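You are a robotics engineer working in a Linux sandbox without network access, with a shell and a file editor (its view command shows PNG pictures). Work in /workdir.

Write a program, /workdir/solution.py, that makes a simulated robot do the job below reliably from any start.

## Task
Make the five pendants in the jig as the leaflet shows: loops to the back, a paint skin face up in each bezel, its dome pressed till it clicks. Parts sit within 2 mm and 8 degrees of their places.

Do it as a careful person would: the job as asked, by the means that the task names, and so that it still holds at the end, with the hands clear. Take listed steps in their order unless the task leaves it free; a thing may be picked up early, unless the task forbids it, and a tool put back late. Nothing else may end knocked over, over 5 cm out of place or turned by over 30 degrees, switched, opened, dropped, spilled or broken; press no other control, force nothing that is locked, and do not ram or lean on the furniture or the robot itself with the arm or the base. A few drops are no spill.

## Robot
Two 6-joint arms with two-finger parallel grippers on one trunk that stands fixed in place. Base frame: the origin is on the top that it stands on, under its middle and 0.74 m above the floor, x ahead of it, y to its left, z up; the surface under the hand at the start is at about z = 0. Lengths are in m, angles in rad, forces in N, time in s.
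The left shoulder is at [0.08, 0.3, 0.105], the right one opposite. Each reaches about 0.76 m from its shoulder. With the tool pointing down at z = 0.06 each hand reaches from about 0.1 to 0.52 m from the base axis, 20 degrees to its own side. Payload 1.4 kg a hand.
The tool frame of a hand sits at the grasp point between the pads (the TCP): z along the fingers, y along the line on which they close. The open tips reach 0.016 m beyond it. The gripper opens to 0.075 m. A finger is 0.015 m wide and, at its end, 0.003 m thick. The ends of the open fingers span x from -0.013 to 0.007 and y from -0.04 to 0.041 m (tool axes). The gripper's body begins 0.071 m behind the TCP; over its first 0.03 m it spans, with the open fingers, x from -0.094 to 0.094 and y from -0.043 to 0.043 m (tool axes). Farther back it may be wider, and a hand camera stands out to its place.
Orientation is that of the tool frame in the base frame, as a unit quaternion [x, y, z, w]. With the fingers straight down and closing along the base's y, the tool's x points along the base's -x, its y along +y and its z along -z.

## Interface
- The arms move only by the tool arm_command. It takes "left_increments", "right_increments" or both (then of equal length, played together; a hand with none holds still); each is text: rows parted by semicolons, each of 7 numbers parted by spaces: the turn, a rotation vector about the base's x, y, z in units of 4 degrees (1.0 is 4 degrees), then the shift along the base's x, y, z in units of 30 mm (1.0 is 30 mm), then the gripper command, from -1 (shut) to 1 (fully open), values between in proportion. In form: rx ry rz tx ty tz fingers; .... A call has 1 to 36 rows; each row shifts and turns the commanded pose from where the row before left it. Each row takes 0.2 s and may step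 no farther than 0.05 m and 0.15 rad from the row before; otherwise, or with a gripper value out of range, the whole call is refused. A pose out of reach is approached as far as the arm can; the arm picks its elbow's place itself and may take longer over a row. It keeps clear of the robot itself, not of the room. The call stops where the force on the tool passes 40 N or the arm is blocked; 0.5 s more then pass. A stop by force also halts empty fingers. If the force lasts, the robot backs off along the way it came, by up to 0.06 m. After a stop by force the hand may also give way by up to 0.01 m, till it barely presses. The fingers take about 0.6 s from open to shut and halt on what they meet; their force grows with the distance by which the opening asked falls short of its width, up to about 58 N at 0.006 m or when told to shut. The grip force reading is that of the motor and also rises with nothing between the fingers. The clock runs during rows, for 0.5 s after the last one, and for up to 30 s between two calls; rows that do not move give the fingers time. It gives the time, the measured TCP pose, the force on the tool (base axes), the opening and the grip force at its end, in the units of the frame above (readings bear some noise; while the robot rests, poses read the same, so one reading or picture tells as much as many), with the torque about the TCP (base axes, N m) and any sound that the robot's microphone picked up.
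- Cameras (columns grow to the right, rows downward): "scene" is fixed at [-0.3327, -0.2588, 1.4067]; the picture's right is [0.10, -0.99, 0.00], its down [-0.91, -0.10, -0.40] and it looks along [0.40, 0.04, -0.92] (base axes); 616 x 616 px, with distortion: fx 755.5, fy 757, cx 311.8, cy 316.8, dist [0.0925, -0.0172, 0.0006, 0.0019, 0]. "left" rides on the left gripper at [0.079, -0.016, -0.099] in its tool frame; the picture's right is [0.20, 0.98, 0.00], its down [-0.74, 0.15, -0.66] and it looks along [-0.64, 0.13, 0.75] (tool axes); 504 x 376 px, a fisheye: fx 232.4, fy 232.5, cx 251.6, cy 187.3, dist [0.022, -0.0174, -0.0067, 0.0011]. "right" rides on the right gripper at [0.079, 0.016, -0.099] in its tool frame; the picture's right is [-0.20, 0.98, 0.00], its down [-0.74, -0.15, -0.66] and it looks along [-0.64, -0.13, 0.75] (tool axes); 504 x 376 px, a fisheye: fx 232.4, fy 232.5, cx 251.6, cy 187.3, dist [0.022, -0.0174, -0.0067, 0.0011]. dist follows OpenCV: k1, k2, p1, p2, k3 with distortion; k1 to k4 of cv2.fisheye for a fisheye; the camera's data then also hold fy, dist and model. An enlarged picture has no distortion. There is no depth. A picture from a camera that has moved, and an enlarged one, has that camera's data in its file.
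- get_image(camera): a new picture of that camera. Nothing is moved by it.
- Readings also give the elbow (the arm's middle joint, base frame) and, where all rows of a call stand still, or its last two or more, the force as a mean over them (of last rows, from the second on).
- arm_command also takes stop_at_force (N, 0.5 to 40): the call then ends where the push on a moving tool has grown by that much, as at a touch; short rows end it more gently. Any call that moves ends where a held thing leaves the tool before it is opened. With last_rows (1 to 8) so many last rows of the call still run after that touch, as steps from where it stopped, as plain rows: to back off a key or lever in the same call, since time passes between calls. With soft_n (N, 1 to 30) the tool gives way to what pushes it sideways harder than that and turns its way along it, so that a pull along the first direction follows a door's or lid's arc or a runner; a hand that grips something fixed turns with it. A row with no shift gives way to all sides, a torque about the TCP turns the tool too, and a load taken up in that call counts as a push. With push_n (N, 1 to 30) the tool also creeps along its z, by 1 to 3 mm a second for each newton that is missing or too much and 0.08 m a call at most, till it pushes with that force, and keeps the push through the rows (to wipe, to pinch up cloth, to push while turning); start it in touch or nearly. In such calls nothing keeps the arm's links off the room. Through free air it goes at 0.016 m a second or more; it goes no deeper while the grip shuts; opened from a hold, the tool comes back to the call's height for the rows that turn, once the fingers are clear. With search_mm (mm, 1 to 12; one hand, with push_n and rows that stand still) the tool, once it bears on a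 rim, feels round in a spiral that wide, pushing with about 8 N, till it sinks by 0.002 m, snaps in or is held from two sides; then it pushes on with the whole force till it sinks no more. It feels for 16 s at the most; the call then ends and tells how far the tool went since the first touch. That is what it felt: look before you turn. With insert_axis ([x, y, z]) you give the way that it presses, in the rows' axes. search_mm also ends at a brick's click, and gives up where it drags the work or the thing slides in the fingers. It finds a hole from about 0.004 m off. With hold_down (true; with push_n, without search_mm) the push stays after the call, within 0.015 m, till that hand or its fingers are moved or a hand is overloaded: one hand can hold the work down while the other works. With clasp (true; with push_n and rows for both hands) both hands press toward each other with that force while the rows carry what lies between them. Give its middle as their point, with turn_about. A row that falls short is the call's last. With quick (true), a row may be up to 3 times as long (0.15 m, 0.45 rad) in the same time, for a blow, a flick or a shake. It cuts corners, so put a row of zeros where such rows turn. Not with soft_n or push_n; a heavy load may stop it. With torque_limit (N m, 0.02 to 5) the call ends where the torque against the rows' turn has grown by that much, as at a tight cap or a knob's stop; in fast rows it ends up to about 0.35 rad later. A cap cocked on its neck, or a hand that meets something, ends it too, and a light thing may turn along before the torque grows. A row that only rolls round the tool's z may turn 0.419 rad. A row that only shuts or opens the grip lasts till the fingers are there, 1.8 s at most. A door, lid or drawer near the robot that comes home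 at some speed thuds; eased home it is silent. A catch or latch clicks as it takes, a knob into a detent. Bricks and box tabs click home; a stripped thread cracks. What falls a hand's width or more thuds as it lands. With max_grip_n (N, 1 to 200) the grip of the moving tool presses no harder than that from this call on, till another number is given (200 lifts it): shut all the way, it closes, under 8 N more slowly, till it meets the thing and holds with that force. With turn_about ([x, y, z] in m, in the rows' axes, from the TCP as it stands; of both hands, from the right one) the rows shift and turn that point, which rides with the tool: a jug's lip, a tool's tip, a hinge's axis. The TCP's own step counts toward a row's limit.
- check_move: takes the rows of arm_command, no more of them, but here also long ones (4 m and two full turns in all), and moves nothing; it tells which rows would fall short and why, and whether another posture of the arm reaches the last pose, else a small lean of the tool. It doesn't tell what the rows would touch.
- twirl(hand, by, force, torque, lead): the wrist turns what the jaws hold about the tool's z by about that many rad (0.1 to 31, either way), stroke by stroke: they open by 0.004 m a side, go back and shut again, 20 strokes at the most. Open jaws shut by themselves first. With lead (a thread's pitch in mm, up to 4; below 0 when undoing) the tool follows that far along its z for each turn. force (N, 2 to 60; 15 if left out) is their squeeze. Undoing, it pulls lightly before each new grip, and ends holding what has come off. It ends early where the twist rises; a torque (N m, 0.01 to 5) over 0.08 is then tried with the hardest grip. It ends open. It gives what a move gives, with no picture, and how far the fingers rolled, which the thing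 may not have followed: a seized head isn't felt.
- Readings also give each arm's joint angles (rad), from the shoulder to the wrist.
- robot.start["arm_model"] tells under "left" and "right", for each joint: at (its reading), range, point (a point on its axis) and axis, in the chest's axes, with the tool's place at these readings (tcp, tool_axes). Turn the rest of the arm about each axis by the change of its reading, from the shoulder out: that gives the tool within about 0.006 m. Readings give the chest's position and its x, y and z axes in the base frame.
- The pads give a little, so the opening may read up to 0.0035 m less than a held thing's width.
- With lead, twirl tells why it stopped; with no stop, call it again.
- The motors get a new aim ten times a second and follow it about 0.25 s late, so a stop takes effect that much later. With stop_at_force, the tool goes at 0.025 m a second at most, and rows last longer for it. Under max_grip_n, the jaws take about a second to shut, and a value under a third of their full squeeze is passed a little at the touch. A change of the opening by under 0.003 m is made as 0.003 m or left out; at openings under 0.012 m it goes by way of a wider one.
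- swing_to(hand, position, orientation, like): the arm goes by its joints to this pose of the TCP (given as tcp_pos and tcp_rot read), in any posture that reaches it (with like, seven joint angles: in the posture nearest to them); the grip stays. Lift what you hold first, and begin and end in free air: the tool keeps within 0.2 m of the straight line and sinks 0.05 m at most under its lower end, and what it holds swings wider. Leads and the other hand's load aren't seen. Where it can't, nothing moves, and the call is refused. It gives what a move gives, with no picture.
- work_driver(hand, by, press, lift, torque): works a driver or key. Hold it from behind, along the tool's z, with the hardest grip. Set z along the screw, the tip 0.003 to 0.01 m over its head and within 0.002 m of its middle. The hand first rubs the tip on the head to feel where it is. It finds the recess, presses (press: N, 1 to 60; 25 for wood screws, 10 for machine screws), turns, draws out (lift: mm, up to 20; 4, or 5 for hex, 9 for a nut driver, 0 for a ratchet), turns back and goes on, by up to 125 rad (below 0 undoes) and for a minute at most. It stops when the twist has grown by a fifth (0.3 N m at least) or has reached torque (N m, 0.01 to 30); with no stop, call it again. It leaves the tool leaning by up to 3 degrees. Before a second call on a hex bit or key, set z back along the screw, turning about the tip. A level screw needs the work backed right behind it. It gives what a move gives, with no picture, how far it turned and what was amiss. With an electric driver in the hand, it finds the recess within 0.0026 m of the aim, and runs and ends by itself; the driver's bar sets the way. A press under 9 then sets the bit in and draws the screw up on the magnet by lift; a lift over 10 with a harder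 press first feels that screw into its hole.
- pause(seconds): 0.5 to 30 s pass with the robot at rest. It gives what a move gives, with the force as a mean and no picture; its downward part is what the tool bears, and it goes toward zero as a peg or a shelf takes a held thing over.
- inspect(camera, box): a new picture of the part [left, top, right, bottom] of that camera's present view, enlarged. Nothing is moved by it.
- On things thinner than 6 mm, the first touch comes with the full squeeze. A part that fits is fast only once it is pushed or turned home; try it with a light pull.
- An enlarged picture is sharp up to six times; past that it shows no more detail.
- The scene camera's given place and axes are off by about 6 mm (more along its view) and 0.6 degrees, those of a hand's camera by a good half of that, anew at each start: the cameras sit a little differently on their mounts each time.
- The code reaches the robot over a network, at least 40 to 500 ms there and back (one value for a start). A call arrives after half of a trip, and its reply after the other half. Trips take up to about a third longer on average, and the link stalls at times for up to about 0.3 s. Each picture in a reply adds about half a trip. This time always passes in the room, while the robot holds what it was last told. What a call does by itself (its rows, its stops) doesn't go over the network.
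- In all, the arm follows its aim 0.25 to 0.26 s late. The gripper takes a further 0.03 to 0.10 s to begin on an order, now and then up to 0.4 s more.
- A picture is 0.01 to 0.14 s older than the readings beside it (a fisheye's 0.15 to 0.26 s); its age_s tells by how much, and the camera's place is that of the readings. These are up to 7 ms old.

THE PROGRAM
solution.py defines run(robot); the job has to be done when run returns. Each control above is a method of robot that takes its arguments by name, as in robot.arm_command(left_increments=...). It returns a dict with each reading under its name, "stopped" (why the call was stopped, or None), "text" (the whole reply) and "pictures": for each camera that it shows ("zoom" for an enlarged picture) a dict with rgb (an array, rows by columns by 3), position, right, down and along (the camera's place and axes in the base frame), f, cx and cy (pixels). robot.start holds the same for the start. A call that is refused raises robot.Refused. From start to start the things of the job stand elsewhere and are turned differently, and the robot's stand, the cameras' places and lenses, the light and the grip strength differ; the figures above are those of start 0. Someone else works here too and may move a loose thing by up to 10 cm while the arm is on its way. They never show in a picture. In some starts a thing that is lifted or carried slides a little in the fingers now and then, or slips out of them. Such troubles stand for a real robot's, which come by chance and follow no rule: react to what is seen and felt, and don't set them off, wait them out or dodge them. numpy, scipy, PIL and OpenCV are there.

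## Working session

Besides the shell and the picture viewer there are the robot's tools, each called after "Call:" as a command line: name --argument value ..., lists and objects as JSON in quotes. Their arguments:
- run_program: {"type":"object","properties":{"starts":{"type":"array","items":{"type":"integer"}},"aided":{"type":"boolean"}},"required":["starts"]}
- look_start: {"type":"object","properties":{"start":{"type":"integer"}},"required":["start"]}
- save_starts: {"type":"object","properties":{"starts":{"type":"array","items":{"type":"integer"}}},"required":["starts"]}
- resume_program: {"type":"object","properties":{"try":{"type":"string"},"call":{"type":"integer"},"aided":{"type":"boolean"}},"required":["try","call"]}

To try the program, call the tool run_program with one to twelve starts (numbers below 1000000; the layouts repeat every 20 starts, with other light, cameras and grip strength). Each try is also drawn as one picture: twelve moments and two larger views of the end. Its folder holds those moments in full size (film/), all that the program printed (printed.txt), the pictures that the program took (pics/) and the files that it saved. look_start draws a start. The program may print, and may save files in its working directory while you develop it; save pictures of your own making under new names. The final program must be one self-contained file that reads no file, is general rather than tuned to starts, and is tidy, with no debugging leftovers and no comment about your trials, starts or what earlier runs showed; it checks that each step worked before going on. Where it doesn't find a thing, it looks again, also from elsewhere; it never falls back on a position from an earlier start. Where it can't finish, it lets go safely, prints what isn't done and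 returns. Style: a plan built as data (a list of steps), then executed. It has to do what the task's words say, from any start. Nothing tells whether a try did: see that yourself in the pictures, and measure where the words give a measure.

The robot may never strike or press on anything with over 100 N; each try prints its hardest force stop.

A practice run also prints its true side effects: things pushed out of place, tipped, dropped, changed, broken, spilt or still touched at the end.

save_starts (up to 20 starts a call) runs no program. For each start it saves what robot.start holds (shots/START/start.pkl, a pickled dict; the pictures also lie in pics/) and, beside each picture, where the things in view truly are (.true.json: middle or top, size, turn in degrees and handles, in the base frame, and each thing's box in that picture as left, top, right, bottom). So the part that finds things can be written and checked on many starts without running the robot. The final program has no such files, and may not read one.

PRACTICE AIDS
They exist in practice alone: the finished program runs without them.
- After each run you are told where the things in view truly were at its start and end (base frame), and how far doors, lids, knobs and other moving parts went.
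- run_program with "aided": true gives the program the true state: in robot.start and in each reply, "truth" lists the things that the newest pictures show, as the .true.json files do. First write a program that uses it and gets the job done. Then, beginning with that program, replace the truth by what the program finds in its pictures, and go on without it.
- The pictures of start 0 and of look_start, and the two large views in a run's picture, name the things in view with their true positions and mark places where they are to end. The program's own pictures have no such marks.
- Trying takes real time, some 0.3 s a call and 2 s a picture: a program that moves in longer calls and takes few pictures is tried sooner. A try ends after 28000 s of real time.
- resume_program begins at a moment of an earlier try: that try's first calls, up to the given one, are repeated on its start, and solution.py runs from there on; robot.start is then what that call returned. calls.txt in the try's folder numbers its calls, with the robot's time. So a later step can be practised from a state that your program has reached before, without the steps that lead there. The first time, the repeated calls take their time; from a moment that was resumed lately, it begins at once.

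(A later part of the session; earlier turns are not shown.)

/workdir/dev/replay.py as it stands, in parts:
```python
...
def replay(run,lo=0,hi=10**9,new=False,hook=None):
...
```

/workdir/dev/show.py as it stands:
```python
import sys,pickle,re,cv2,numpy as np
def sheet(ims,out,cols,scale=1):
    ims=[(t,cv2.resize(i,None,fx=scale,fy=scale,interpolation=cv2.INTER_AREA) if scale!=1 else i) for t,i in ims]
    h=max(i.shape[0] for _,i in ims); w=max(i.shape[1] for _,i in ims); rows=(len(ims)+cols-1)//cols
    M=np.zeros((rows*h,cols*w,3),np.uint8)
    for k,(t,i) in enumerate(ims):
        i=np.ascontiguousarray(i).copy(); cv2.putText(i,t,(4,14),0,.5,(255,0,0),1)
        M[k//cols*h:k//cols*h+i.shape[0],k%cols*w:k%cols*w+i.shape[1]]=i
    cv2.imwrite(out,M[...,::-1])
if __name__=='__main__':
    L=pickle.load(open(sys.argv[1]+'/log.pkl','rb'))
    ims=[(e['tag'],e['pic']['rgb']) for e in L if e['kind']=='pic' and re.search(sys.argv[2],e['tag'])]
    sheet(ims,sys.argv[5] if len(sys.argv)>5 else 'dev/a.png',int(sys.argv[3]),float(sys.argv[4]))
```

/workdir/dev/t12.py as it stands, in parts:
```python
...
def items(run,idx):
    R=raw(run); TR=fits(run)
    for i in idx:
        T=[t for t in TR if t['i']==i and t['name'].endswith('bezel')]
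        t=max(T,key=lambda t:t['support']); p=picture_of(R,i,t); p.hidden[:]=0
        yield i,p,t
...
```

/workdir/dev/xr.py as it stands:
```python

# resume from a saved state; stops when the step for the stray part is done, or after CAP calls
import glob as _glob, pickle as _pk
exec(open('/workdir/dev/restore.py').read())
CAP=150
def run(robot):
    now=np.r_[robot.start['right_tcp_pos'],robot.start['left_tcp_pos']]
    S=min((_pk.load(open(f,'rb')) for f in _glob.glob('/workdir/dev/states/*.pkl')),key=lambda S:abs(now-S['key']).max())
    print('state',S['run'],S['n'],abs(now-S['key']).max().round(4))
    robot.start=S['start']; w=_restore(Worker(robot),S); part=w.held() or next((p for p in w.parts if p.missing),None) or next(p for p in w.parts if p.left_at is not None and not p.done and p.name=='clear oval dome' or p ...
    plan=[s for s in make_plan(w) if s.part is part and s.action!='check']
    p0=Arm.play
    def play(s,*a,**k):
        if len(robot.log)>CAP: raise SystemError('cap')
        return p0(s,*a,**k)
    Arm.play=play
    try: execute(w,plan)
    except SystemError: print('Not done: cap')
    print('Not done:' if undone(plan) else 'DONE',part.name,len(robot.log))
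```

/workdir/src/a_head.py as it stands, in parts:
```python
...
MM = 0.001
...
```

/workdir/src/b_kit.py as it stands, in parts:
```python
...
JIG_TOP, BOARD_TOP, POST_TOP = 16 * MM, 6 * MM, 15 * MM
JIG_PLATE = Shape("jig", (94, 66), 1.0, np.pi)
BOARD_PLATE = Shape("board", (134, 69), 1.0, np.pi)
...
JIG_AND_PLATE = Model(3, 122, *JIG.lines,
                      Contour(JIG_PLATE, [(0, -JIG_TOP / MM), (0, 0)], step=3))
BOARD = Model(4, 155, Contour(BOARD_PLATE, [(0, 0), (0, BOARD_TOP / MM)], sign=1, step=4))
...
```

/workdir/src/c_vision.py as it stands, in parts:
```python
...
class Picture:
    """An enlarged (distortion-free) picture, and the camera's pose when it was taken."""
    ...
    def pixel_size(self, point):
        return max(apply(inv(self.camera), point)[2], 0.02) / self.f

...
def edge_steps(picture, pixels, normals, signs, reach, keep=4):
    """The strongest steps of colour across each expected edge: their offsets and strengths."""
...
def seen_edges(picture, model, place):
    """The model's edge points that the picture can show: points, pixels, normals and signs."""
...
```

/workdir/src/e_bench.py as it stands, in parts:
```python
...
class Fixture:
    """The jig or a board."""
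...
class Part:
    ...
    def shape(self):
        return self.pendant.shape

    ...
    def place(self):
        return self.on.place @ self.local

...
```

Call:
run_program --starts '[137,157,177,197,122,123,125,130,135,138]'

```text
start 137: the program ran to its end; ended at 1659 s after 755 calls; force stops 0; side effects: none; picture: runs/055_start137/film.png
truly, at the start (base frame, m): round bezel middle [0.26, 0.088, 0.02], turned -81.0 degrees; round paint skin middle [0.231, -0.274, 0.016], turned -101.0 degrees; oval bezel middle [0.259, 0.297, 0.02], turned -95.0 degrees; oval paint skin middle [0.329, 0.228, 0.016], turned -94.0 degrees; round bezel middle [0.335, 0.089, 0.02], turned -85.0 degrees; round paint skin middle [0.329, 0.298, 0.016], turned -89.0 degrees; square bezel middle [0.26, 0.158, 0.02], turned -82.0 degrees; square paint skin middle [0.229, -0.344, 0.016], turned -86.0 degrees; square bezel middle [0.259, 0.227, 0.02], turned -101.0 degrees; square paint skin middle [0.33, 0.158, 0.016], turned -79.0 degrees; oval glass dome middle [0.228, -0.414, 0.021], turned -95.0 degrees; round glass dome middle [0.152, -0.482, 0.021], turned -91.0 degrees; square glass dome middle [0.157, -0.272, 0.021], turned -87.0 degrees; square glass dome middle [0.154, -0.412, 0.021], turned -83.0 degrees; leaflet middle [0.517, -0.176, 0.133], turned -95.0 degrees; bezel board middle [0.292, 0.193, 0.008], turned -89.0 degrees
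truly, at the end (base frame, m): round bezel middle [0.234, -0.016, 0.021], turned -90.0 degrees; round paint skin middle [0.23, -0.016, 0.019], turned -100.0 degrees; oval bezel middle [0.234, -0.08, 0.021], turned -90.0 degrees; oval paint skin middle [0.23, -0.08, 0.019], turned 89.0 degrees; round bezel middle [0.235, -0.144, 0.021], turned -88.0 degrees; round paint skin middle [0.231, -0.144, 0.019], turned -45.0 degrees; square bezel middle [0.297, -0.046, 0.021], turned -91.0 degrees; square paint skin middle [0.292, -0.046, 0.019], turned -90.0 degrees; square bezel middle [0.297, -0.114, 0.021], turned -90.0 degrees; square paint skin middle [0.293, -0.114, 0.019], turned 180.0 degrees; round glass dome middle [0.23, -0.016, 0.027], turned -41.0 degrees; oval glass dome middle [0.23, -0.08, 0.027], turned -89.0 degrees; round glass dome middle [0.231, -0.144, 0.027], turned -90.0 degrees; square glass dome middle [0.292, -0.046, 0.027], turned 180.0 degrees; square glass dome middle [0.292, -0.114, 0.027], turned -91.0 degrees; dome board middle [0.191, -0.378, 0.008], turned -91.0 degrees
To seat the silver square bezel: the left arm was halted: stopped in row 4 (left hand): the held thi
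To seat the clear square dome: the right hand cannot make out the board.
To seat the clear square dome: the right hand cannot make out the board.
To seat the clear square dome: the right hand cannot make out the board.
To seat the clear oval dome: the right arm was halted: stopped in row 4 (right hand): the held thing
To seat the clear square dome: the right arm was halted: stopped in row 4 (right hand): the held thi

start 157: the program ran to its end; ended at 1411 s after 1015 calls; force stops 0; side effects: none; picture: runs/055_start157/film.png
truly, at the start (base frame, m): round bezel middle [0.26, 0.088, 0.02], turned -81.0 degrees; round paint skin middle [0.231, -0.274, 0.016], turned -101.0 degrees; oval bezel middle [0.259, 0.297, 0.02], turned -95.0 degrees; oval paint skin middle [0.329, 0.228, 0.016], turned -94.0 degrees; round bezel middle [0.335, 0.089, 0.02], turned -85.0 degrees; round paint skin middle [0.329, 0.298, 0.016], turned -89.0 degrees; square bezel middle [0.26, 0.158, 0.02], turned -82.0 degrees; square paint skin middle [0.229, -0.344, 0.016], turned -86.0 degrees; square bezel middle [0.259, 0.227, 0.02], turned -101.0 degrees; square paint skin middle [0.33, 0.158, 0.016], turned -79.0 degrees; round glass dome middle [0.155, -0.342, 0.021], turned -99.0 degrees; oval glass dome middle [0.228, -0.414, 0.021], turned -95.0 degrees; round glass dome middle [0.152, -0.482, 0.021], turned -91.0 degrees; square glass dome middle [0.154, -0.412, 0.021], turned -83.0 degrees; leaflet middle [0.517, -0.176, 0.133], turned -95.0 degrees; bezel board middle [0.292, 0.193, 0.008], turned -89.0 degrees
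truly, at the end (base frame, m): round bezel middle [0.234, -0.016, 0.021], turned -91.0 degrees; round paint skin middle [0.23, -0.016, 0.019], turned -102.0 degrees; oval bezel middle [0.235, -0.08, 0.021], turned -90.0 degrees; oval paint skin middle [0.23, -0.08, 0.019], turned 93.0 degrees; round bezel middle [0.235, -0.144, 0.021], turned -89.0 degrees; round paint skin middle [0.231, -0.144, 0.019], turned -60.0 degrees; square bezel middle [0.297, -0.046, 0.021], turned -91.0 degrees; square paint skin middle [0.292, -0.046, 0.019], turned -90.0 degrees; square bezel middle [0.297, -0.114, 0.021], turned -89.0 degrees; square paint skin middle [0.292, -0.114, 0.019], turned -176.0 degrees; round glass dome middle [0.23, -0.016, 0.027], turned -40.0 degrees; oval glass dome middle [0.23, -0.08, 0.027], turned -90.0 degrees; round glass dome middle [0.23, -0.144, 0.027], turned -90.0 degrees; square glass dome middle [0.293, -0.114, 0.027], turned -89.0 degrees; square glass dome middle [0.292, -0.046, 0.027], turned -91.0 degrees; bezel board middle [0.292, 0.193, 0.008], turned -89.0 degrees
To seat the silver round bezel: the silver round bezel did not come to rest in its seat.
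To seat the silver round bezel: the fingers meet something wider than the silver round bezel.
To seat the clear square dome: the right hand cannot make out the board.

start 177: the program ran to its end; ended at 2474 s after 1334 calls; force stops 0; side effects: none; picture: runs/055_start177/film.png
truly, at the start (base frame, m): round bezel middle [0.26, 0.088, 0.02], turned -81.0 degrees; round paint skin middle [0.231, -0.274, 0.016], turned -101.0 degrees; oval bezel middle [0.259, 0.297, 0.02], turned -95.0 degrees; oval paint skin middle [0.329, 0.228, 0.016], turned -94.0 degrees; round bezel middle [0.335, 0.089, 0.02], turned -85.0 degrees; round paint skin middle [0.329, 0.298, 0.016], turned -89.0 degrees; square bezel middle [0.26, 0.158, 0.02], turned -82.0 degrees; square paint skin middle [0.229, -0.344, 0.016], turned -86.0 degrees; square bezel middle [0.259, 0.227, 0.02], turned -101.0 degrees; square paint skin middle [0.33, 0.158, 0.016], turned -79.0 degrees; oval glass dome middle [0.228, -0.414, 0.021], turned -95.0 degrees; round glass dome middle [0.152, -0.482, 0.021], turned -91.0 degrees; square glass dome middle [0.157, -0.272, 0.021], turned -87.0 degrees; square glass dome middle [0.154, -0.412, 0.021], turned -83.0 degrees; leaflet middle [0.517, -0.176, 0.133], turned -95.0 degrees; bezel board middle [0.292, 0.193, 0.008], turned -89.0 degrees
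truly, at the end (base frame, m): round bezel middle [0.235, -0.016, 0.021], turned -90.0 degrees; round paint skin middle [0.231, -0.016, 0.019], turned -104.0 degrees; oval bezel middle [0.235, -0.08, 0.021], turned -94.0 degrees; oval paint skin middle [0.231, -0.08, 0.019], turned -92.0 degrees; round bezel middle [0.235, -0.144, 0.021], turned -90.0 degrees; round paint skin middle [0.23, -0.144, 0.019], turned -46.0 degrees; square bezel middle [0.297, -0.046, 0.021], turned -89.0 degrees; square paint skin middle [0.293, -0.046, 0.019], turned -89.0 degrees; square bezel middle [0.297, -0.114, 0.021], turned -91.0 degrees; square paint skin middle [0.292, -0.114, 0.019], turned 180.0 degrees; round glass dome middle [0.23, -0.189, 0.014], turned -53.0 degrees; oval glass dome middle [0.231, -0.08, 0.027], turned -90.0 degrees; round glass dome middle [0.231, -0.144, 0.027], turned -94.0 degrees; square glass dome middle [0.292, -0.114, 0.027], turned 1.0 degrees; square glass dome middle [0.293, -0.046, 0.027], turned 91.0 degrees; bezel board middle [0.292, 0.193, 0.008], turned -89.0 degrees
To seat the copper oval bezel: the left arm was halted: stopped in row 6 (left hand): the held thing
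To seat the green oval skin: the left hand cannot make out the board.
To seat the clear round dome: the right arm was halted: stopped in row 18 (right hand): the held thi
To seat the clear round dome: the clear round dome is nowhere to be seen.
To seat the clear round dome: the clear round dome is nowhere to be seen.
To seat the clear round dome: the clear round dome is nowhere to be seen.
To seat the clear square dome: the right arm was halted: stopped in row 9 (right hand): the held thi
To seat the clear round dome: the clear round dome is nowhere to be seen.
Not done: seat the clear round dome.
Not done: press the clear round dome.
Not done: check the gold round bezel.

start 197: the program ran to its end; ended at 1216 s after 717 calls; force stops 0; side effects: none; picture: runs/055_start197/film.png
truly, at the start (base frame, m): round bezel middle [0.26, 0.088, 0.02], turned -81.0 degrees; round paint skin middle [0.231, -0.274, 0.016], turned -101.0 degrees; oval bezel middle [0.259, 0.297, 0.02], turned -95.0 degrees; oval paint skin middle [0.329, 0.228, 0.016], turned -94.0 degrees; round bezel middle [0.335, 0.089, 0.02], turned -85.0 degrees; round paint skin middle [0.329, 0.298, 0.016], turned -89.0 degrees; square bezel middle [0.26, 0.158, 0.02], turned -82.0 degrees; square paint skin middle [0.229, -0.344, 0.016], turned -86.0 degrees; square bezel middle [0.259, 0.227, 0.02], turned -101.0 degrees; square paint skin middle [0.33, 0.158, 0.016], turned -79.0 degrees; oval glass dome middle [0.228, -0.414, 0.021], turned -95.0 degrees; round glass dome middle [0.152, -0.482, 0.021], turned -91.0 degrees; square glass dome middle [0.157, -0.272, 0.021], turned -87.0 degrees; square glass dome middle [0.154, -0.412, 0.021], turned -83.0 degrees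; leaflet middle [0.517, -0.176, 0.133], turned -95.0 degrees; bezel board middle [0.292, 0.193, 0.008], turned -89.0 degrees
truly, at the end (base frame, m): round bezel middle [0.234, -0.016, 0.021], turned -89.0 degrees; round paint skin middle [0.23, -0.016, 0.019], turned -103.0 degrees; oval bezel middle [0.234, -0.08, 0.021], turned -90.0 degrees; oval paint skin middle [0.231, -0.08, 0.019], turned -90.0 degrees; round bezel middle [0.235, -0.144, 0.021], turned -89.0 degrees; round paint skin middle [0.23, -0.144, 0.019], turned -44.0 degrees; square bezel middle [0.297, -0.046, 0.021], turned -91.0 degrees; square paint skin middle [0.292, -0.046, 0.019], turned -91.0 degrees; square bezel middle [0.297, -0.114, 0.021], turned -90.0 degrees; square paint skin middle [0.292, -0.114, 0.019], turned 180.0 degrees; round glass dome middle [0.23, -0.016, 0.027], turned -27.0 degrees; oval glass dome middle [0.23, -0.08, 0.027], turned -89.0 degrees; round glass dome middle [0.231, -0.144, 0.027], turned -93.0 degrees; square glass dome middle [0.292, -0.114, 0.027], turned -90.0 degrees; square glass dome middle [0.292, -0.046, 0.027], turned -90.0 degrees; dome board middle [0.191, -0.378, 0.008], turned -91.0 degrees
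To seat the purple square skin: the left arm was halted: out of reach.
To seat the purple square skin: the left arm was halted: out of reach.
To seat the purple square skin: the left hand does not settle where it should.
To seat the green oval skin: the left hand does not settle where it should.

start 122: the program ran to its end; ended at 784 s after 439 calls; force stops 0; side effects: none; picture: runs/055_start122/film.png
truly, at the start (base frame, m): round bezel middle [0.167, 0.409, 0.02], turned -63.0 degrees; round paint skin middle [0.234, 0.047, 0.016], turned -112.0 degrees; oval bezel middle [0.098, 0.606, 0.02], turned -77.0 degrees; oval paint skin middle [0.187, 0.564, 0.016], turned -76.0 degrees; round bezel middle [0.237, 0.433, 0.02], turned -67.0 degrees; round paint skin middle [0.164, 0.63, 0.016], turned -71.0 degrees; square bezel middle [0.144, 0.475, 0.02], turned -64.0 degrees; square paint skin middle [0.219, -0.022, 0.016], turned -97.0 degrees; square bezel middle [0.121, 0.54, 0.02], turned -83.0 degrees; square paint skin middle [0.21, 0.498, 0.016], turned -61.0 degrees; round glass dome middle [0.147, -0.006, 0.021], turned -110.0 degrees; oval glass dome middle [0.204, -0.09, 0.021], turned -106.0 degrees; round glass dome middle [0.117, -0.143, 0.021], turned -102.0 degrees; square glass dome middle [0.162, 0.063, 0.021], turned -98.0 degrees; square glass dome middle [0.132, -0.074, 0.021], turned -94.0 degrees; leaflet middle [0.515, 0.315, 0.133], turned -96.0 degrees
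truly, at the end (base frame, m): round bezel middle [0.235, 0.284, 0.021], turned -90.0 degrees; round paint skin middle [0.231, 0.284, 0.019], turned -111.0 degrees; oval bezel middle [0.235, 0.22, 0.021], turned -89.0 degrees; oval paint skin middle [0.23, 0.22, 0.019], turned -90.0 degrees; round bezel middle [0.234, 0.156, 0.021], turned -89.0 degrees; round paint skin middle [0.23, 0.156, 0.019], turned -70.0 degrees; square bezel middle [0.297, 0.254, 0.021], turned -90.0 degrees; square paint skin middle [0.292, 0.254, 0.019], turned -89.0 degrees; square bezel middle [0.297, 0.186, 0.021], turned -90.0 degrees; square paint skin middle [0.292, 0.186, 0.019], turned -90.0 degrees; round glass dome middle [0.23, 0.156, 0.027], turned -109.0 degrees; oval glass dome middle [0.231, 0.22, 0.027], turned -91.0 degrees; round glass dome middle [0.231, 0.284, 0.027], turned -14.0 degrees; square glass dome middle [0.293, 0.254, 0.027], turned -89.0 degrees; square glass dome middle [0.292, 0.186, 0.027], turned -89.0 degrees; leaflet middle [0.515, 0.315, 0.133], turned -96.0 degrees

start 123: the program ran to its end; ended at 1095 s after 521 calls; force stops 0; side effects: none; picture: runs/055_start123/film.png
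truly, at the start (base frame, m): round bezel middle [0.185, 0.155, 0.02], turned -85.0 degrees; round paint skin middle [0.274, -0.234, 0.016], turned -103.0 degrees; oval bezel middle [0.194, 0.364, 0.02], turned -99.0 degrees; oval paint skin middle [0.261, 0.291, 0.016], turned -98.0 degrees; round bezel middle [0.259, 0.152, 0.02], turned -89.0 degrees; round paint skin middle [0.264, 0.361, 0.016], turned -93.0 degrees; square bezel middle [0.188, 0.225, 0.02], turned -86.0 degrees; square paint skin middle [0.271, -0.304, 0.016], turned -88.0 degrees; square bezel middle [0.191, 0.294, 0.02], turned -105.0 degrees; square paint skin middle [0.258, 0.222, 0.016], turned -83.0 degrees; round glass dome middle [0.197, -0.301, 0.021], turned -101.0 degrees; oval glass dome middle [0.267, -0.374, 0.021], turned -97.0 degrees; round glass dome middle [0.19, -0.44, 0.021], turned -93.0 degrees; square glass dome middle [0.2, -0.231, 0.021], turned -89.0 degrees; square glass dome middle [0.194, -0.37, 0.021], turned -85.0 degrees; dome board middle [0.232, -0.337, 0.008], turned -93.0 degrees
truly, at the end (base frame, m): round bezel middle [0.234, 0.034, 0.021], turned -90.0 degrees; round paint skin middle [0.23, 0.034, 0.019], turned -101.0 degrees; oval bezel middle [0.234, -0.03, 0.021], turned -90.0 degrees; oval paint skin middle [0.23, -0.03, 0.019], turned -90.0 degrees; round bezel middle [0.234, -0.094, 0.021], turned -91.0 degrees; round paint skin middle [0.23, -0.094, 0.019], turned -152.0 degrees; square bezel middle [0.297, 0.004, 0.021], turned -91.0 degrees; square paint skin middle [0.292, 0.004, 0.019], turned -91.0 degrees; square bezel middle [0.297, -0.064, 0.021], turned -91.0 degrees; square paint skin middle [0.292, -0.064, 0.019], turned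 179.0 degrees; round glass dome middle [0.23, 0.034, 0.027], turned -70.0 degrees; oval glass dome middle [0.23, -0.03, 0.027], turned -90.0 degrees; round glass dome middle [0.23, -0.094, 0.027], turned -93.0 degrees; square glass dome middle [0.293, 0.004, 0.027], turned -91.0 degrees; square glass dome middle [0.292, -0.064, 0.027], turned 0.0 degrees; dome board middle [0.232, -0.337, 0.008], turned -93.0 degrees
To seat the silver round bezel: the left arm was halted: stopped in row 8 (left hand): the held thin

start 125: the program ran to its end; ended at 1079 s after 597 calls; force stops 0; side effects: none; picture: runs/055_start125/film.png
truly, at the start (base frame, m): round bezel middle [0.236, -0.011, 0.02], turned -57.0 degrees; round paint skin middle [0.332, -0.378, 0.016], turned -122.0 degrees; oval bezel middle [0.147, 0.178, 0.02], turned -71.0 degrees; oval paint skin middle [0.24, 0.145, 0.016], turned -70.0 degrees; round bezel middle [0.303, 0.02, 0.02], turned -61.0 degrees; round paint skin middle [0.21, 0.208, 0.016], turned -65.0 degrees; square bezel middle [0.206, 0.052, 0.02], turned -58.0 degrees; square paint skin middle [0.306, -0.443, 0.016], turned -107.0 degrees; square bezel middle [0.177, 0.114, 0.02], turned -77.0 degrees; square paint skin middle [0.27, 0.081, 0.016], turned -55.0 degrees; round glass dome middle [0.237, -0.415, 0.021], turned -120.0 degrees; oval glass dome middle [0.28, -0.508, 0.021], turned -116.0 degrees; round glass dome middle [0.185, -0.545, 0.021], turned -112.0 degrees; square glass dome middle [0.263, -0.35, 0.021], turned -108.0 degrees; square glass dome middle [0.211, -0.48, 0.021], turned -104.0 degrees; dome board middle [0.258, -0.461, 0.008], turned -112.0 degrees
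truly, at the end (base frame, m): round bezel middle [0.234, -0.116, 0.021], turned -90.0 degrees; round paint skin middle [0.23, -0.116, 0.019], turned -123.0 degrees; oval bezel middle [0.234, -0.18, 0.021], turned -91.0 degrees; oval paint skin middle [0.23, -0.18, 0.019], turned -90.0 degrees; round bezel middle [0.235, -0.244, 0.021], turned -92.0 degrees; round paint skin middle [0.231, -0.244, 0.019], turned -65.0 degrees; square bezel middle [0.297, -0.146, 0.021], turned -90.0 degrees; square paint skin middle [0.292, -0.146, 0.019], turned -89.0 degrees; square bezel middle [0.297, -0.214, 0.021], turned -90.0 degrees; square paint skin middle [0.292, -0.214, 0.019], turned -90.0 degrees; round glass dome middle [0.23, -0.116, 0.027], turned -120.0 degrees; oval glass dome middle [0.23, -0.18, 0.027], turned -91.0 degrees; round glass dome middle [0.231, -0.244, 0.027], turned -112.0 degrees; square glass dome middle [0.293, -0.146, 0.027], turned -90.0 degrees; square glass dome middle [0.293, -0.214, 0.027], turned -90.0 degrees; dome board middle [0.258, -0.461, 0.008], turned -112.0 degrees

start 130: the program ran to its end; ended at 1085 s after 552 calls; force stops 0; side effects: none; picture: runs/055_start130/film.png
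truly, at the start (base frame, m): round bezel middle [0.149, -0.006, 0.02], turned -92.0 degrees; round paint skin middle [0.284, -0.375, 0.016], turned -88.0 degrees; oval bezel middle [0.184, 0.2, 0.02], turned -106.0 degrees; oval paint skin middle [0.242, 0.12, 0.016], turned -105.0 degrees; round bezel middle [0.222, -0.019, 0.02], turned -96.0 degrees; round paint skin middle [0.253, 0.189, 0.016], turned -100.0 degrees; square bezel middle [0.161, 0.063, 0.02], turned -93.0 degrees; square paint skin middle [0.298, -0.444, 0.016], turned -73.0 degrees; square bezel middle [0.173, 0.131, 0.02], turned -112.0 degrees; square paint skin middle [0.23, 0.051, 0.016], turned -90.0 degrees; round glass dome middle [0.226, -0.459, 0.021], turned -86.0 degrees; oval glass dome middle [0.312, -0.512, 0.021], turned -82.0 degrees; round glass dome middle [0.254, -0.596, 0.021], turned -78.0 degrees; square glass dome middle [0.211, -0.39, 0.021], turned -74.0 degrees; square glass dome middle [0.24, -0.527, 0.021], turned -70.0 degrees; dome board middle [0.269, -0.486, 0.008], turned -78.0 degrees
truly, at the end (base frame, m): round bezel middle [0.235, -0.116, 0.021], turned -92.0 degrees; round paint skin middle [0.231, -0.116, 0.019], turned -90.0 degrees; oval bezel middle [0.234, -0.18, 0.021], turned -89.0 degrees; oval paint skin middle [0.23, -0.18, 0.019], turned 90.0 degrees; round bezel middle [0.235, -0.244, 0.021], turned -91.0 degrees; round paint skin middle [0.231, -0.244, 0.019], turned -99.0 degrees; square bezel middle [0.297, -0.146, 0.021], turned -91.0 degrees; square paint skin middle [0.293, -0.145, 0.019], turned -91.0 degrees; square bezel middle [0.297, -0.214, 0.021], turned -90.0 degrees; square paint skin middle [0.292, -0.214, 0.019],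 turned -90.0 degrees; round glass dome middle [0.231, -0.244, 0.027], turned -88.0 degrees; oval glass dome middle [0.23, -0.18, 0.027], turned -90.0 degrees; round glass dome middle [0.231, -0.116, 0.027], turned -78.0 degrees; square glass dome middle [0.293, -0.146, 0.027], turned -91.0 degrees; square glass dome middle [0.293, -0.214, 0.027], turned -90.0 degrees; dome board middle [0.269, -0.486, 0.008], turned -78.0 degrees
To seat the green oval skin: the right hand does not settle where it should.
To seat the green oval skin: the right hand does not settle where it should.
To seat the green oval skin: the right hand does not settle where it should.

start 135: the program ran to its end; ended at 1150 s after 717 calls; force stops 0; side effects: none; picture: runs/055_start135/film.png
truly, at the start (base frame, m): round bezel middle [0.178, 0.129, 0.02], turned -84.0 degrees; round paint skin middle [0.266, -0.259, 0.016], turned -109.0 degrees; oval bezel middle [0.185, 0.338, 0.02], turned -98.0 degrees; oval paint skin middle [0.253, 0.266, 0.016], turned -97.0 degrees; round bezel middle [0.252, 0.126, 0.02], turned -88.0 degrees; round paint skin middle [0.255, 0.336, 0.016], turned -92.0 degrees; square bezel middle [0.18, 0.199, 0.02], turned -85.0 degrees; square paint skin middle [0.255, -0.328, 0.016], turned -94.0 degrees; square bezel middle [0.183, 0.268, 0.02], turned -104.0 degrees; square paint skin middle [0.25, 0.196, 0.016], turned -82.0 degrees; round glass dome middle [0.182, -0.317, 0.021], turned -107.0 degrees; oval glass dome middle [0.244, -0.397, 0.021], turned -103.0 degrees; round glass dome middle [0.16, -0.455, 0.021], turned -99.0 degrees; square glass dome middle [0.171, -0.386, 0.021], turned -91.0 degrees; bezel board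 middle [0.214, 0.233, 0.008], turned -92.0 degrees; dome board middle [0.213, -0.357, 0.008], turned -99.0 degrees
truly, at the end (base frame, m): round bezel middle [0.234, -0.016, 0.021], turned -90.0 degrees; round paint skin middle [0.23, -0.016, 0.019], turned -110.0 degrees; oval bezel middle [0.234, -0.08, 0.021], turned -91.0 degrees; oval paint skin middle [0.23, -0.08, 0.019], turned -93.0 degrees; round bezel middle [0.235, -0.144, 0.021], turned -91.0 degrees; round paint skin middle [0.231, -0.144, 0.019], turned -50.0 degrees; square bezel middle [0.297, -0.046, 0.021], turned -91.0 degrees; square paint skin middle [0.292, -0.046, 0.019], turned -91.0 degrees; square bezel middle [0.297, -0.114, 0.021], turned -91.0 degrees; square paint skin middle [0.292, -0.114, 0.019], turned -179.0 degrees; round glass dome middle [0.23, -0.016, 0.027], turned -62.0 degrees; oval glass dome middle [0.23, -0.08, 0.027], turned -90.0 degrees; round glass dome middle [0.23, -0.144, 0.027], turned -100.0 degrees; square glass dome middle [0.293, -0.046, 0.027], turned -91.0 degrees; square glass dome middle [0.293, -0.114, 0.027], turned 0.0 degrees; dome board middle [0.213, -0.357, 0.008], turned -99.0 degrees
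To seat the silver round bezel: the left hand does not settle where it should.
To seat the silver round bezel: the left hand does not settle where it should.
To seat the gold square bezel: the right hand does not settle where it should.
To seat the gold square bezel: the right hand does not settle where it should.

start 138: the program ran to its end; ended at 1109 s after 482 calls; force stops 0; side effects: none; picture: runs/055_start138/film.png
truly, at the start (base frame, m): round bezel middle [0.208, 0.183, 0.02], turned -99.0 degrees; round paint skin middle [0.309, -0.263, 0.016], turned -123.0 degrees; oval bezel middle [0.268, 0.383, 0.02], turned -113.0 degrees; oval paint skin middle [0.315, 0.296, 0.016], turned -112.0 degrees; round bezel middle [0.279, 0.161, 0.02], turned -103.0 degrees; round paint skin middle [0.335, 0.363, 0.016], turned -107.0 degrees; square bezel middle [0.228, 0.25, 0.02], turned -100.0 degrees; square paint skin middle [0.282, -0.328, 0.016], turned -108.0 degrees; square bezel middle [0.248, 0.315, 0.02], turned -119.0 degrees; square paint skin middle [0.295, 0.229, 0.016], turned -97.0 degrees; round glass dome middle [0.214, -0.299, 0.021], turned -121.0 degrees; oval glass dome middle [0.255, -0.392, 0.021], turned -117.0 degrees; round glass dome middle [0.16, -0.429, 0.021], turned -113.0 degrees; square glass dome middle [0.241, -0.235, 0.021], turned -109.0 degrees; square glass dome middle [0.187, -0.364, 0.021], turned -105.0 degrees; bezel board middle [0.27, 0.273, 0.008], turned -107.0 degrees
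truly, at the end (base frame, m): round bezel middle [0.234, 0.034, 0.021], turned -90.0 degrees; round paint skin middle [0.23, 0.034, 0.019], turned -123.0 degrees; oval bezel middle [0.234, -0.03, 0.021], turned -90.0 degrees; oval paint skin middle [0.23, -0.03, 0.019], turned 91.0 degrees; round bezel middle [0.234, -0.094, 0.021], turned -90.0 degrees; round paint skin middle [0.23, -0.094, 0.019], turned -166.0 degrees; square bezel middle [0.297, 0.004, 0.021], turned -91.0 degrees; square paint skin middle [0.293, 0.004, 0.019], turned -89.0 degrees; square bezel middle [0.297, -0.064, 0.021], turned -90.0 degrees; square paint skin middle [0.292, -0.064, 0.019], turned 179.0 degrees; round glass dome middle [0.23, 0.034, 0.027], turned -90.0 degrees; oval glass dome middle [0.23, -0.03, 0.027], turned -89.0 degrees; round glass dome middle [0.23, -0.094, 0.027], turned -112.0 degrees; square glass dome middle [0.293, -0.064, 0.027], turned -91.0 degrees; square glass dome middle [0.292, 0.004, 0.027], turned 180.0 degrees; bezel board middle [0.27, 0.273, 0.008], turned -107.0 degrees
```

```bash
cd /workdir/dev && for r in 137 157 177; do echo "-- $r"; grep -B4 'cannot make out the board' ../runs/055_start$r/trace.txt | sed 's/  */ /g' | cut -c1-125 | grep -v locate | head -16; done; for r in 197 130 135; do echo "-- $r";  grep PRINT ../runs/055_start$r/trace.txt | cut -c1-90; done; grep PRINT ../runs/055_start177/trace.txt | cut -c1-90; grep PRINT ../runs/055_start157/trace.txt | cut -c1-90
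```

```text
-- 137
478 lower r [326.7 86.8 37.3] [ 0.4 0.2 -0.2 | -0.50 0.03 2.11] lag [ -3 2 19 -16 17 -11]
480 fit BOARD 0.96/108 x40 [ 0.5 4.6 -1.6 | 11.36 23.03 12.05] register
482 lower r [346.9 72.7 23.3] [ -0.2 -0.4 -0.1 | 0.58 -1.26 1.84] lag [ -3 8 13 -11 15 -10]
484 fit BOARD 0.82/103 x40 [ -0.0 2.0 -0.3 | 0.48 -2.89 -7.96] register
485 PRINT To seat the clear square dome: the right hand cannot make out the board.
--
487 lower r [342.7 93. 37.3] [ 0.6 -0.8 -0.7 | 3.30 1.01 4.53] lag [-2 2 7 -5 7 -6]
489 fit BOARD 0.87/148 x40 [ 0.3 -3.1 -3.1 | 20.60 8.22 -0.30] register
490 lower r [346.4 73. 23.3] [ 0.4 -0.1 0.0 | 1.33 0.23 1.34] lag [ -2 1 12 -10 10 -6]
492 fit BOARD 0.83/86 x40 [ 0.0 0.2 0.3 | 0.55 -0.62 0.11] register
493 PRINT To seat the clear square dome: the right hand cannot make out the board.
--
495 lower r [342.7 93. 37.3] [ 0.7 -0.8 -0.7 | 2.78 0.61 4.78] lag [-1 2 7 -6 8 -6]
497 fit BOARD 0.85/147 x40 [ 0.2 -3.1 -3.0 | 20.37 8.20 -0.41] register
498 lower r [346.4 73.3 23.3] [ 0.2 -0.3 -0.3 | 1.27 0.48 1.19] lag [-2 3 8 -6 11 -8]
500 fit BOARD 0.83/87 x40 [ 0.1 0.1 0.3 | 0.51 -0.44 0.07] register
-- 157
555 choose clear square dome right turn 330 lean 8 spare 7.0 tips 4.0 cost 3.1 spin 0 POST
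555 == approach clear square dome 
557 lower r [ 152.1 -272.2 46. ] [ -0.2 -0.6 -0.1 | 1.73 1.19 -1.13] lag [ 7 2 8 -6 1 1]
558 fit BOARD 0.71/143 x40 [ -1.1 1.8 -0.4 | 23.50 -0.12 -3.87] register
560 PRINT To seat the clear square dome: the right hand cannot make out the board.
-- 177
310 choose green oval skin left turn 90 lean -12 spare 7.0 tips 0.6 cost 1.5 spin 180 seat
310 == approach green oval skin 
312 lower l [335.6 210.7 46. ] [ -0.0 0.4 0.1 | -0.50 -0.44 -1.24] lag [-5 9 6 -9 9 -9]
313 fit BOARD 0.83/129 x40 [ 0.3 -0.2 1.0 | -24.39 -3.31 -2.04] register
315 PRINT To seat the green oval skin: the left hand cannot make out the board.
-- 197
247 PRINT To seat the purple square skin: the left arm was halted: out of reach.
250 PRINT To seat the purple square skin: the left arm was halted: out of reach.
263 PRINT To seat the purple square skin: the left hand does not settle where it should.
310 PRINT To seat the green oval skin: the left hand does not settle where it should.
-- 130
265 PRINT To seat the green oval skin: the right hand does not settle where it should.
276 PRINT To seat the green oval skin: the right hand does not settle where it should.
290 PRINT To seat the green oval skin: the right hand does not settle where it should.
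-- 135
54 PRINT To seat the silver round bezel: the left hand does not settle where it should.
70 PRINT To seat the silver round bezel: the left hand does not settle where it should.
208 PRINT To seat the gold square bezel: the right hand does not settle where it should.
226 PRINT To seat the gold square bezel: the right hand does not settle where it should.
178 PRINT To seat the copper oval bezel: the left arm was halted: stopped in row 6 (left h
315 PRINT To seat the green oval skin: the left hand cannot make out the board.
543 PRINT To seat the clear round dome: the right arm was halted: stopped in row 18 (right
792 PRINT To seat the clear round dome: the clear round dome is nowhere to be seen.
1106 PRINT To seat the clear round dome: the clear round dome is nowhere to be seen.
1107 PRINT To seat the clear round dome: the clear round dome is nowhere to be seen.
1166 PRINT To seat the clear square dome: the right arm was halted: stopped in row 9 (righ
1284 PRINT To seat the clear round dome: the clear round dome is nowhere to be seen.
1285 PRINT To seat the clear round dome: the clear round dome is nowhere to be seen.
1286 PRINT To seat the clear round dome: the clear round dome is nowhere to be seen.
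1291 PRINT To seat the clear round dome: the clear round dome is nowhere to be seen.
1292 PRINT To seat the clear round dome: the clear round dome is nowhere to be seen.
1293 PRINT To seat the clear round dome: the clear round dome is nowhere to be seen.
1313 PRINT To seat the clear round dome: the clear round dome is nowhere to be seen.
1314 PRINT To seat the clear round dome: the clear round dome is nowhere to be seen.
1315 PRINT To seat the clear round dome: the clear round dome is nowhere to be seen.
1320 PRINT To seat the clear round dome: the clear round dome is nowhere to be seen.
1321 PRINT To seat the clear round dome: the clear round dome is nowhere to be seen.
1322 PRINT To seat the clear round dome: the clear round dome is nowhere to be seen.
1326 PRINT To seat the clear round dome: the clear round dome is nowhere to be seen.
1327 PRINT To seat the clear round dome: the clear round dome is nowhere to be seen.
1328 PRINT To seat the clear round dome: the clear round dome is nowhere to be seen.
1333 PRINT Not done: seat the clear round dome.
1333 PRINT Not done: press the clear round dome.
1333 PRINT Not done: check the gold round bezel.
95 PRINT To seat the silver round bezel: the silver round bezel did not come to rest in it
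133 PRINT To seat the silver round bezel: the fingers meet something wider than the silver
560 PRINT To seat the clear square dome: the right hand cannot make out the board.
```

```bash
cd /workdir/dev && export OMP_NUM_THREADS=1; python3 v.py 055_start137 480,484,489,492 4 0.56 && cp a.png a1.png; python3 v.py 055_start157 558 1 0.56 && cp a.png a2.png;  python3 v.py 055_start177 313 1 0.56 && cp a.png a3.png; python3 - <<'E'
import cv2,numpy as np
a=[cv2.imread(f'a{i}.png') for i in (1,2,3)]
b=np.hstack(a[1:]); b=np.pad(b,((0,0),(0,a[0].shape[1]-b.shape[1]),(0,0)))
cv2.imwrite('a.png',np.vstack([a[0],b]))
E
cat v.py | head -20
```

```text
"""v.py RUN i,j,.. [cols scale]: pictures of these calls with the best fits saved by replay.py"""
from lib import *
run=sys.argv[1]; idx=[int(x) for x in sys.argv[2].split(',')]; cols=int(sys.argv[3]) if sys.argv[3:] else 4; scale=float(sys.argv[4]) if sys.argv[4:] else .75
R=pickle.load(open(glob.glob(f'/workdir/runs/{run}*')[0]+'/rec.pkl','rb')); TR=fits(run) if os.path.exists(f'/workdir/runs/{run}/fits.pkl') else []
S={'ro':ROUND,'ov':OVAL,'sq':SQUARE}; ims=[]
for i in idx:
    while R['log'][i][0]!='inspect': i+=1
    d=dict(list(R['log'][i][2]['pictures'].values())[0]); d['rgb']=cv2.imdecode(d['rgb'],1); p=Picture(d); im=d['rgb'].copy(); best={}
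    for t in TR:
        if t['i']==i and t['name'][2]=='-' and t['support']>best.get(t['name'],{'support':0})['support']+.04: best[t['name']]=t
    for t in TR:
        if t['i']==i and t.get('chosen'): best[t['name']]=t
    for n,t in enumerate(best.values()):
        p.camera=t['camera']; p.hidden=np.frombuffer(zlib.decompress(t['hidden']),np.uint8).reshape(p.hidden.shape)
        if 'raw' not in sys.argv:
          for u in seen_edges(p,part_model(t['name'][3:].strip('^'),S[t['name'][:2]],t['name'][-1]=='^'),t['pose'])[1]: cv2.circle(im,tuple((u+.5).astype(int).tolist()),1,[(0,255,255),(255,0,0),(0,255,0)][n%3],-1)
    ims.append((str(i),im))
sheet(ims,'/workdir/dev/a.png',cols,scale)
```

View /workdir/dev/a.png

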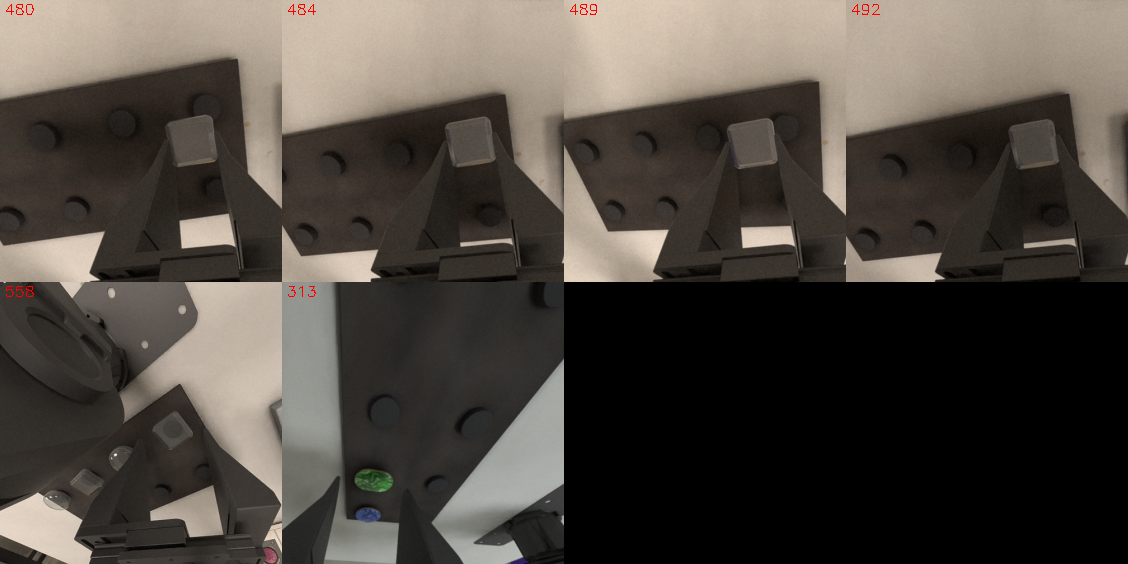

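```bash
cd /workdir/dev && cat > q9.py <<'E'
# grab the inputs of seek at given calls
import replay as RP
from lib import *
import lib,sys,copy
run=sys.argv[1]; last=int(sys.argv[2]); out=[]
def hook(G,rob):
    F=G['Fixture']; s=F.seek
    def seek(self,picture,arm):
        f=s(self,picture,arm)
        out.append(dict(run=run,i=rob.i-1,name=self.name,place=self.place.copy(),rgb=cv2.imencode('.png',picture.rgb.astype(np.uint8))[1],f=picture.f,centre=picture.centre,camera=picture.camera.copy(),hidden=zlib.compress(picture.hidden.tobytes()),
            arm={k:copy.deepcopy(v) for k,v in arm.__dict__.items() if k!='robot'},fit=tuple(f)))
        return f
    F.seek=seek
RP.replay(run,10**9,last,hook=hook)
os.makedirs('seeks',exist_ok=True); pickle.dump(out,open(f'seeks/{run}.pkl','wb')); print(run,len(out))
E
cat > sk.py <<'E'
from lib import *
def load(s):
    p=Picture(dict(rgb=cv2.imdecode(s['rgb'],1),f=s['f'],cx=s['centre'][0],cy=s['centre'][1],right=s['camera'][:3,0],down=s['camera'][:3,1],along=s['camera'][:3,2],position=s['camera'][:3,3]))
    p.hidden=np.frombuffer(zlib.decompress(s['hidden']),np.uint8).reshape(p.hidden.shape).copy()
    a=object.__new__(Arm); a.__dict__.update(s['arm'])
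    F=Fixture("jig", JIG_AND_PLATE, JIG_PLATE, JIG_TOP, JIG_TOP, 1.5 * MM, 0.6, 0.78) if s['name']=='jig' else Fixture("board", BOARD, BOARD_PLATE, 0.0, BOARD_TOP, 3 * MM, 0.84, 0.97)
    F.place=s['place']; return p,a,F
ALL={(s['run'][9:],s['i']):s for f in sorted(glob.glob('seeks/*.pkl')) for s in pickle.load(open(f,'rb'))}
def draw(p,F,P):
    im=np.ascontiguousarray((255*(p.rgb/255)**.6).astype(np.uint8))
    for u in seen_edges(p,F.model,P)[1]: cv2.circle(im,tuple((u+.5).astype(int).tolist()),2,(255,0,0),-1)
    return im
if __name__=='__main__':
    ims=[]
    for k in sys.argv[1:]:
        r,i=k.split(':'); s=ALL[r,int(i)]; p,a,F=load(s); ims.append((k+' %.2f'%s['fit'][1],draw(p,F,s['fit'][0])))
    sheet(ims,'a.png',3,0.75)
E
export OMP_NUM_THREADS=1; (python3 q9.py 055_start137 560; python3 q9.py 055_start157 600) & (python3 q9.py 055_start177 540; python3 q9.py 055_start197 700); wait; python3 sk.py 137:480 137:484 137:489 137:492 157:558 177:313
```

```text
END log ended
055_start177 44
END log ended
055_start137 51
END log ended
055_start197 50
END log ended
055_start157 54
```

View /workdir/dev/a.png

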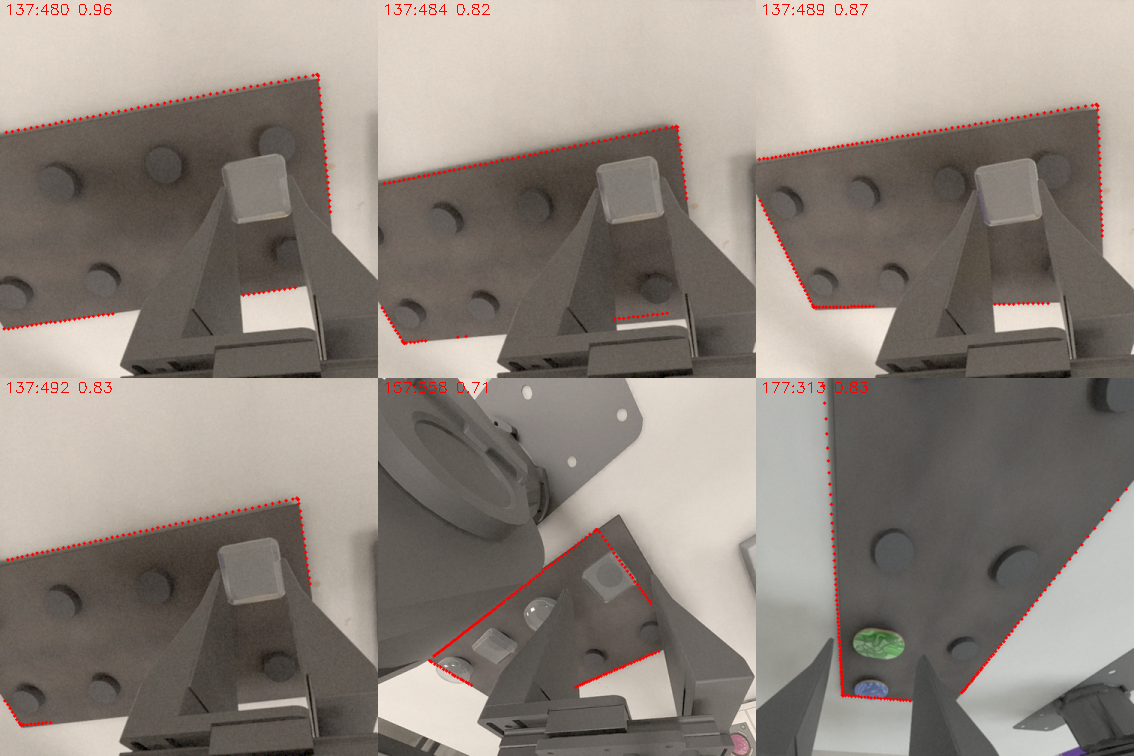

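```bash
cd /workdir/dev && cat > q10.py <<'E'
from sk import *
ims=[]
for k in (('137',489),('137',492)):
    s=ALL[k]; p,a,F=load(s); P=s['fit'][0]
    pts,px,n,sg=seen_edges(p,F.model,P); off,st=edge_steps(p,px,n,sg,8)
    size=p.pixel_size(P[:3,3]); print(k,'size',size*1e3,'faint',p.faint)
    for j in range(0,len(px),7): print('  ',(pts[j]*1e3).round(),px[j].round(),off[j,:2].round(1),st[j,:2].round(1))
    im=np.ascontiguousarray((255*(p.rgb/255)**.6).astype(np.uint8)); big=cv2.resize(im[100:260,280:470],None,fx=3,fy=3,interpolation=cv2.INTER_CUBIC)
    for u in px: cv2.circle(big,tuple(((u-[280,100]+.5)*3).astype(int).tolist()),1,(255,0,0),-1)
    ims.append(big)
cv2.imwrite('a.png',np.hstack(ims)[...,::-1])
E
OMP_NUM_THREADS=1 python3 q10.py
```

```text
('137', 489) size 0.5989542602386323 faint 1.982806
   [135.  69.   6.] [455. 141.] [-4.8 -7.5] [3.6 2.5]
   [120.  70.   6.] [420. 144.] [ 1. -5.] [12.3  7.8]
   [92. 70.  6.] [358. 155.] [ 0.8 -5.3] [10.1  8.6]
   [64. 70.  6.] [300. 164.] [-0.2 -5.5] [11.2  9.1]
   [36. 70.  6.] [246. 173.] [-5.4 -0.9] [10.8  9.3]
   [ 8. 70.  6.] [195. 181.] [-0.2 -4.9] [12.6  8.3]
   [-20.  70.   6.] [148. 189.] [ 0.3 -4.6] [12.4  7.9]
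   [-48.  70.   6.] [103. 196.] [ 0.1 -4.3] [18.7  6.1]
   [-76.  70.   6.] [ 61. 203.] [ 0.5 -4.5] [15.3  7.7]
   [-104.   70.    6.] [ 21. 210.] [-0.3 -5. ] [14.6  6.7]
   [-135.   26.    6.] [ 14. 286.] [ 0.1 -6.8] [35.1  1.8]
   [-135.   -2.    6.] [ 34. 326.] [-0.   5.4] [35.4  1.7]
   [-135.  -30.    6.] [ 53. 363.] [-0.  4.] [35.3  1. ]
   [-135.  -59.    6.] [ 70. 397.] [-0.1 -5. ] [38.6  2.4]
   [-132.  -70.    6.] [ 80. 409.] [3.6 8.2] [33.3  0.8]
   [-104.  -70.    6.] [112. 409.] [ 3.1 -1.2] [35.3  2.4]
   [-76. -70.   6.] [146. 408.] [2.8 6.9] [40.8  1.5]
   [ 64. -70.   6.] [343. 405.] [0.2 4.6] [38.3  3.5]
   [ 92. -70.   6.] [389. 404.] [-0.5  5. ] [38.   2.3]
   [135.  10.   6.] [460. 269.] [0.1 6.3] [32.3  1.7]
   [135.  39.   6.] [458. 211.] [0.  3.4] [26.8  2.8]
   [135.  67.   6.] [455. 146.] [-0.5  3.5] [22.8  2. ]
('137', 492) size 0.5693254211287194 faint 2.1529748
   [135.  69.   6.] [397. 162.] [-7.9 -3.1] [4.1 3.4]
   [120.  70.   6.] [363. 167.] [-6.4 -0.1] [11.5  9.2]
   [92. 70.  6.] [301. 180.] [-0.3 -6.3] [8.7 8.3]
   [64. 70.  6.] [243. 193.] [-6.1 -0.5] [11.7  8.9]
   [36. 70.  6.] [187. 204.] [-6.2 -2. ] [9.1 7.9]
   [ 8. 70.  6.] [134. 216.] [-0.6 -5.8] [11.2  6.6]
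   [-20.  70.   6.] [ 84. 226.] [-0.1 -5.3] [12.9  5.6]
   [-48.  70.   6.] [ 36. 236.] [ 0.6 -3.2] [13.8  8.8]
   [-135.  -51.    6.] [ 13. 440.] [ 0.1 -4. ] [35.9  1.3]
   [-135.  -70.    6.] [ 28. 462.] [0.5 8.5] [21.8  0.9]
   [-112.  -70.    6.] [ 56. 460.] [ 3.3 -0.6] [35.2  2.2]
   [135.  34.   6.] [408. 240.] [0.1 4.9] [23.3  3.3]
   [135.  63.   6.] [400. 177.] [-0.   7.3] [27.5  1.4]
```

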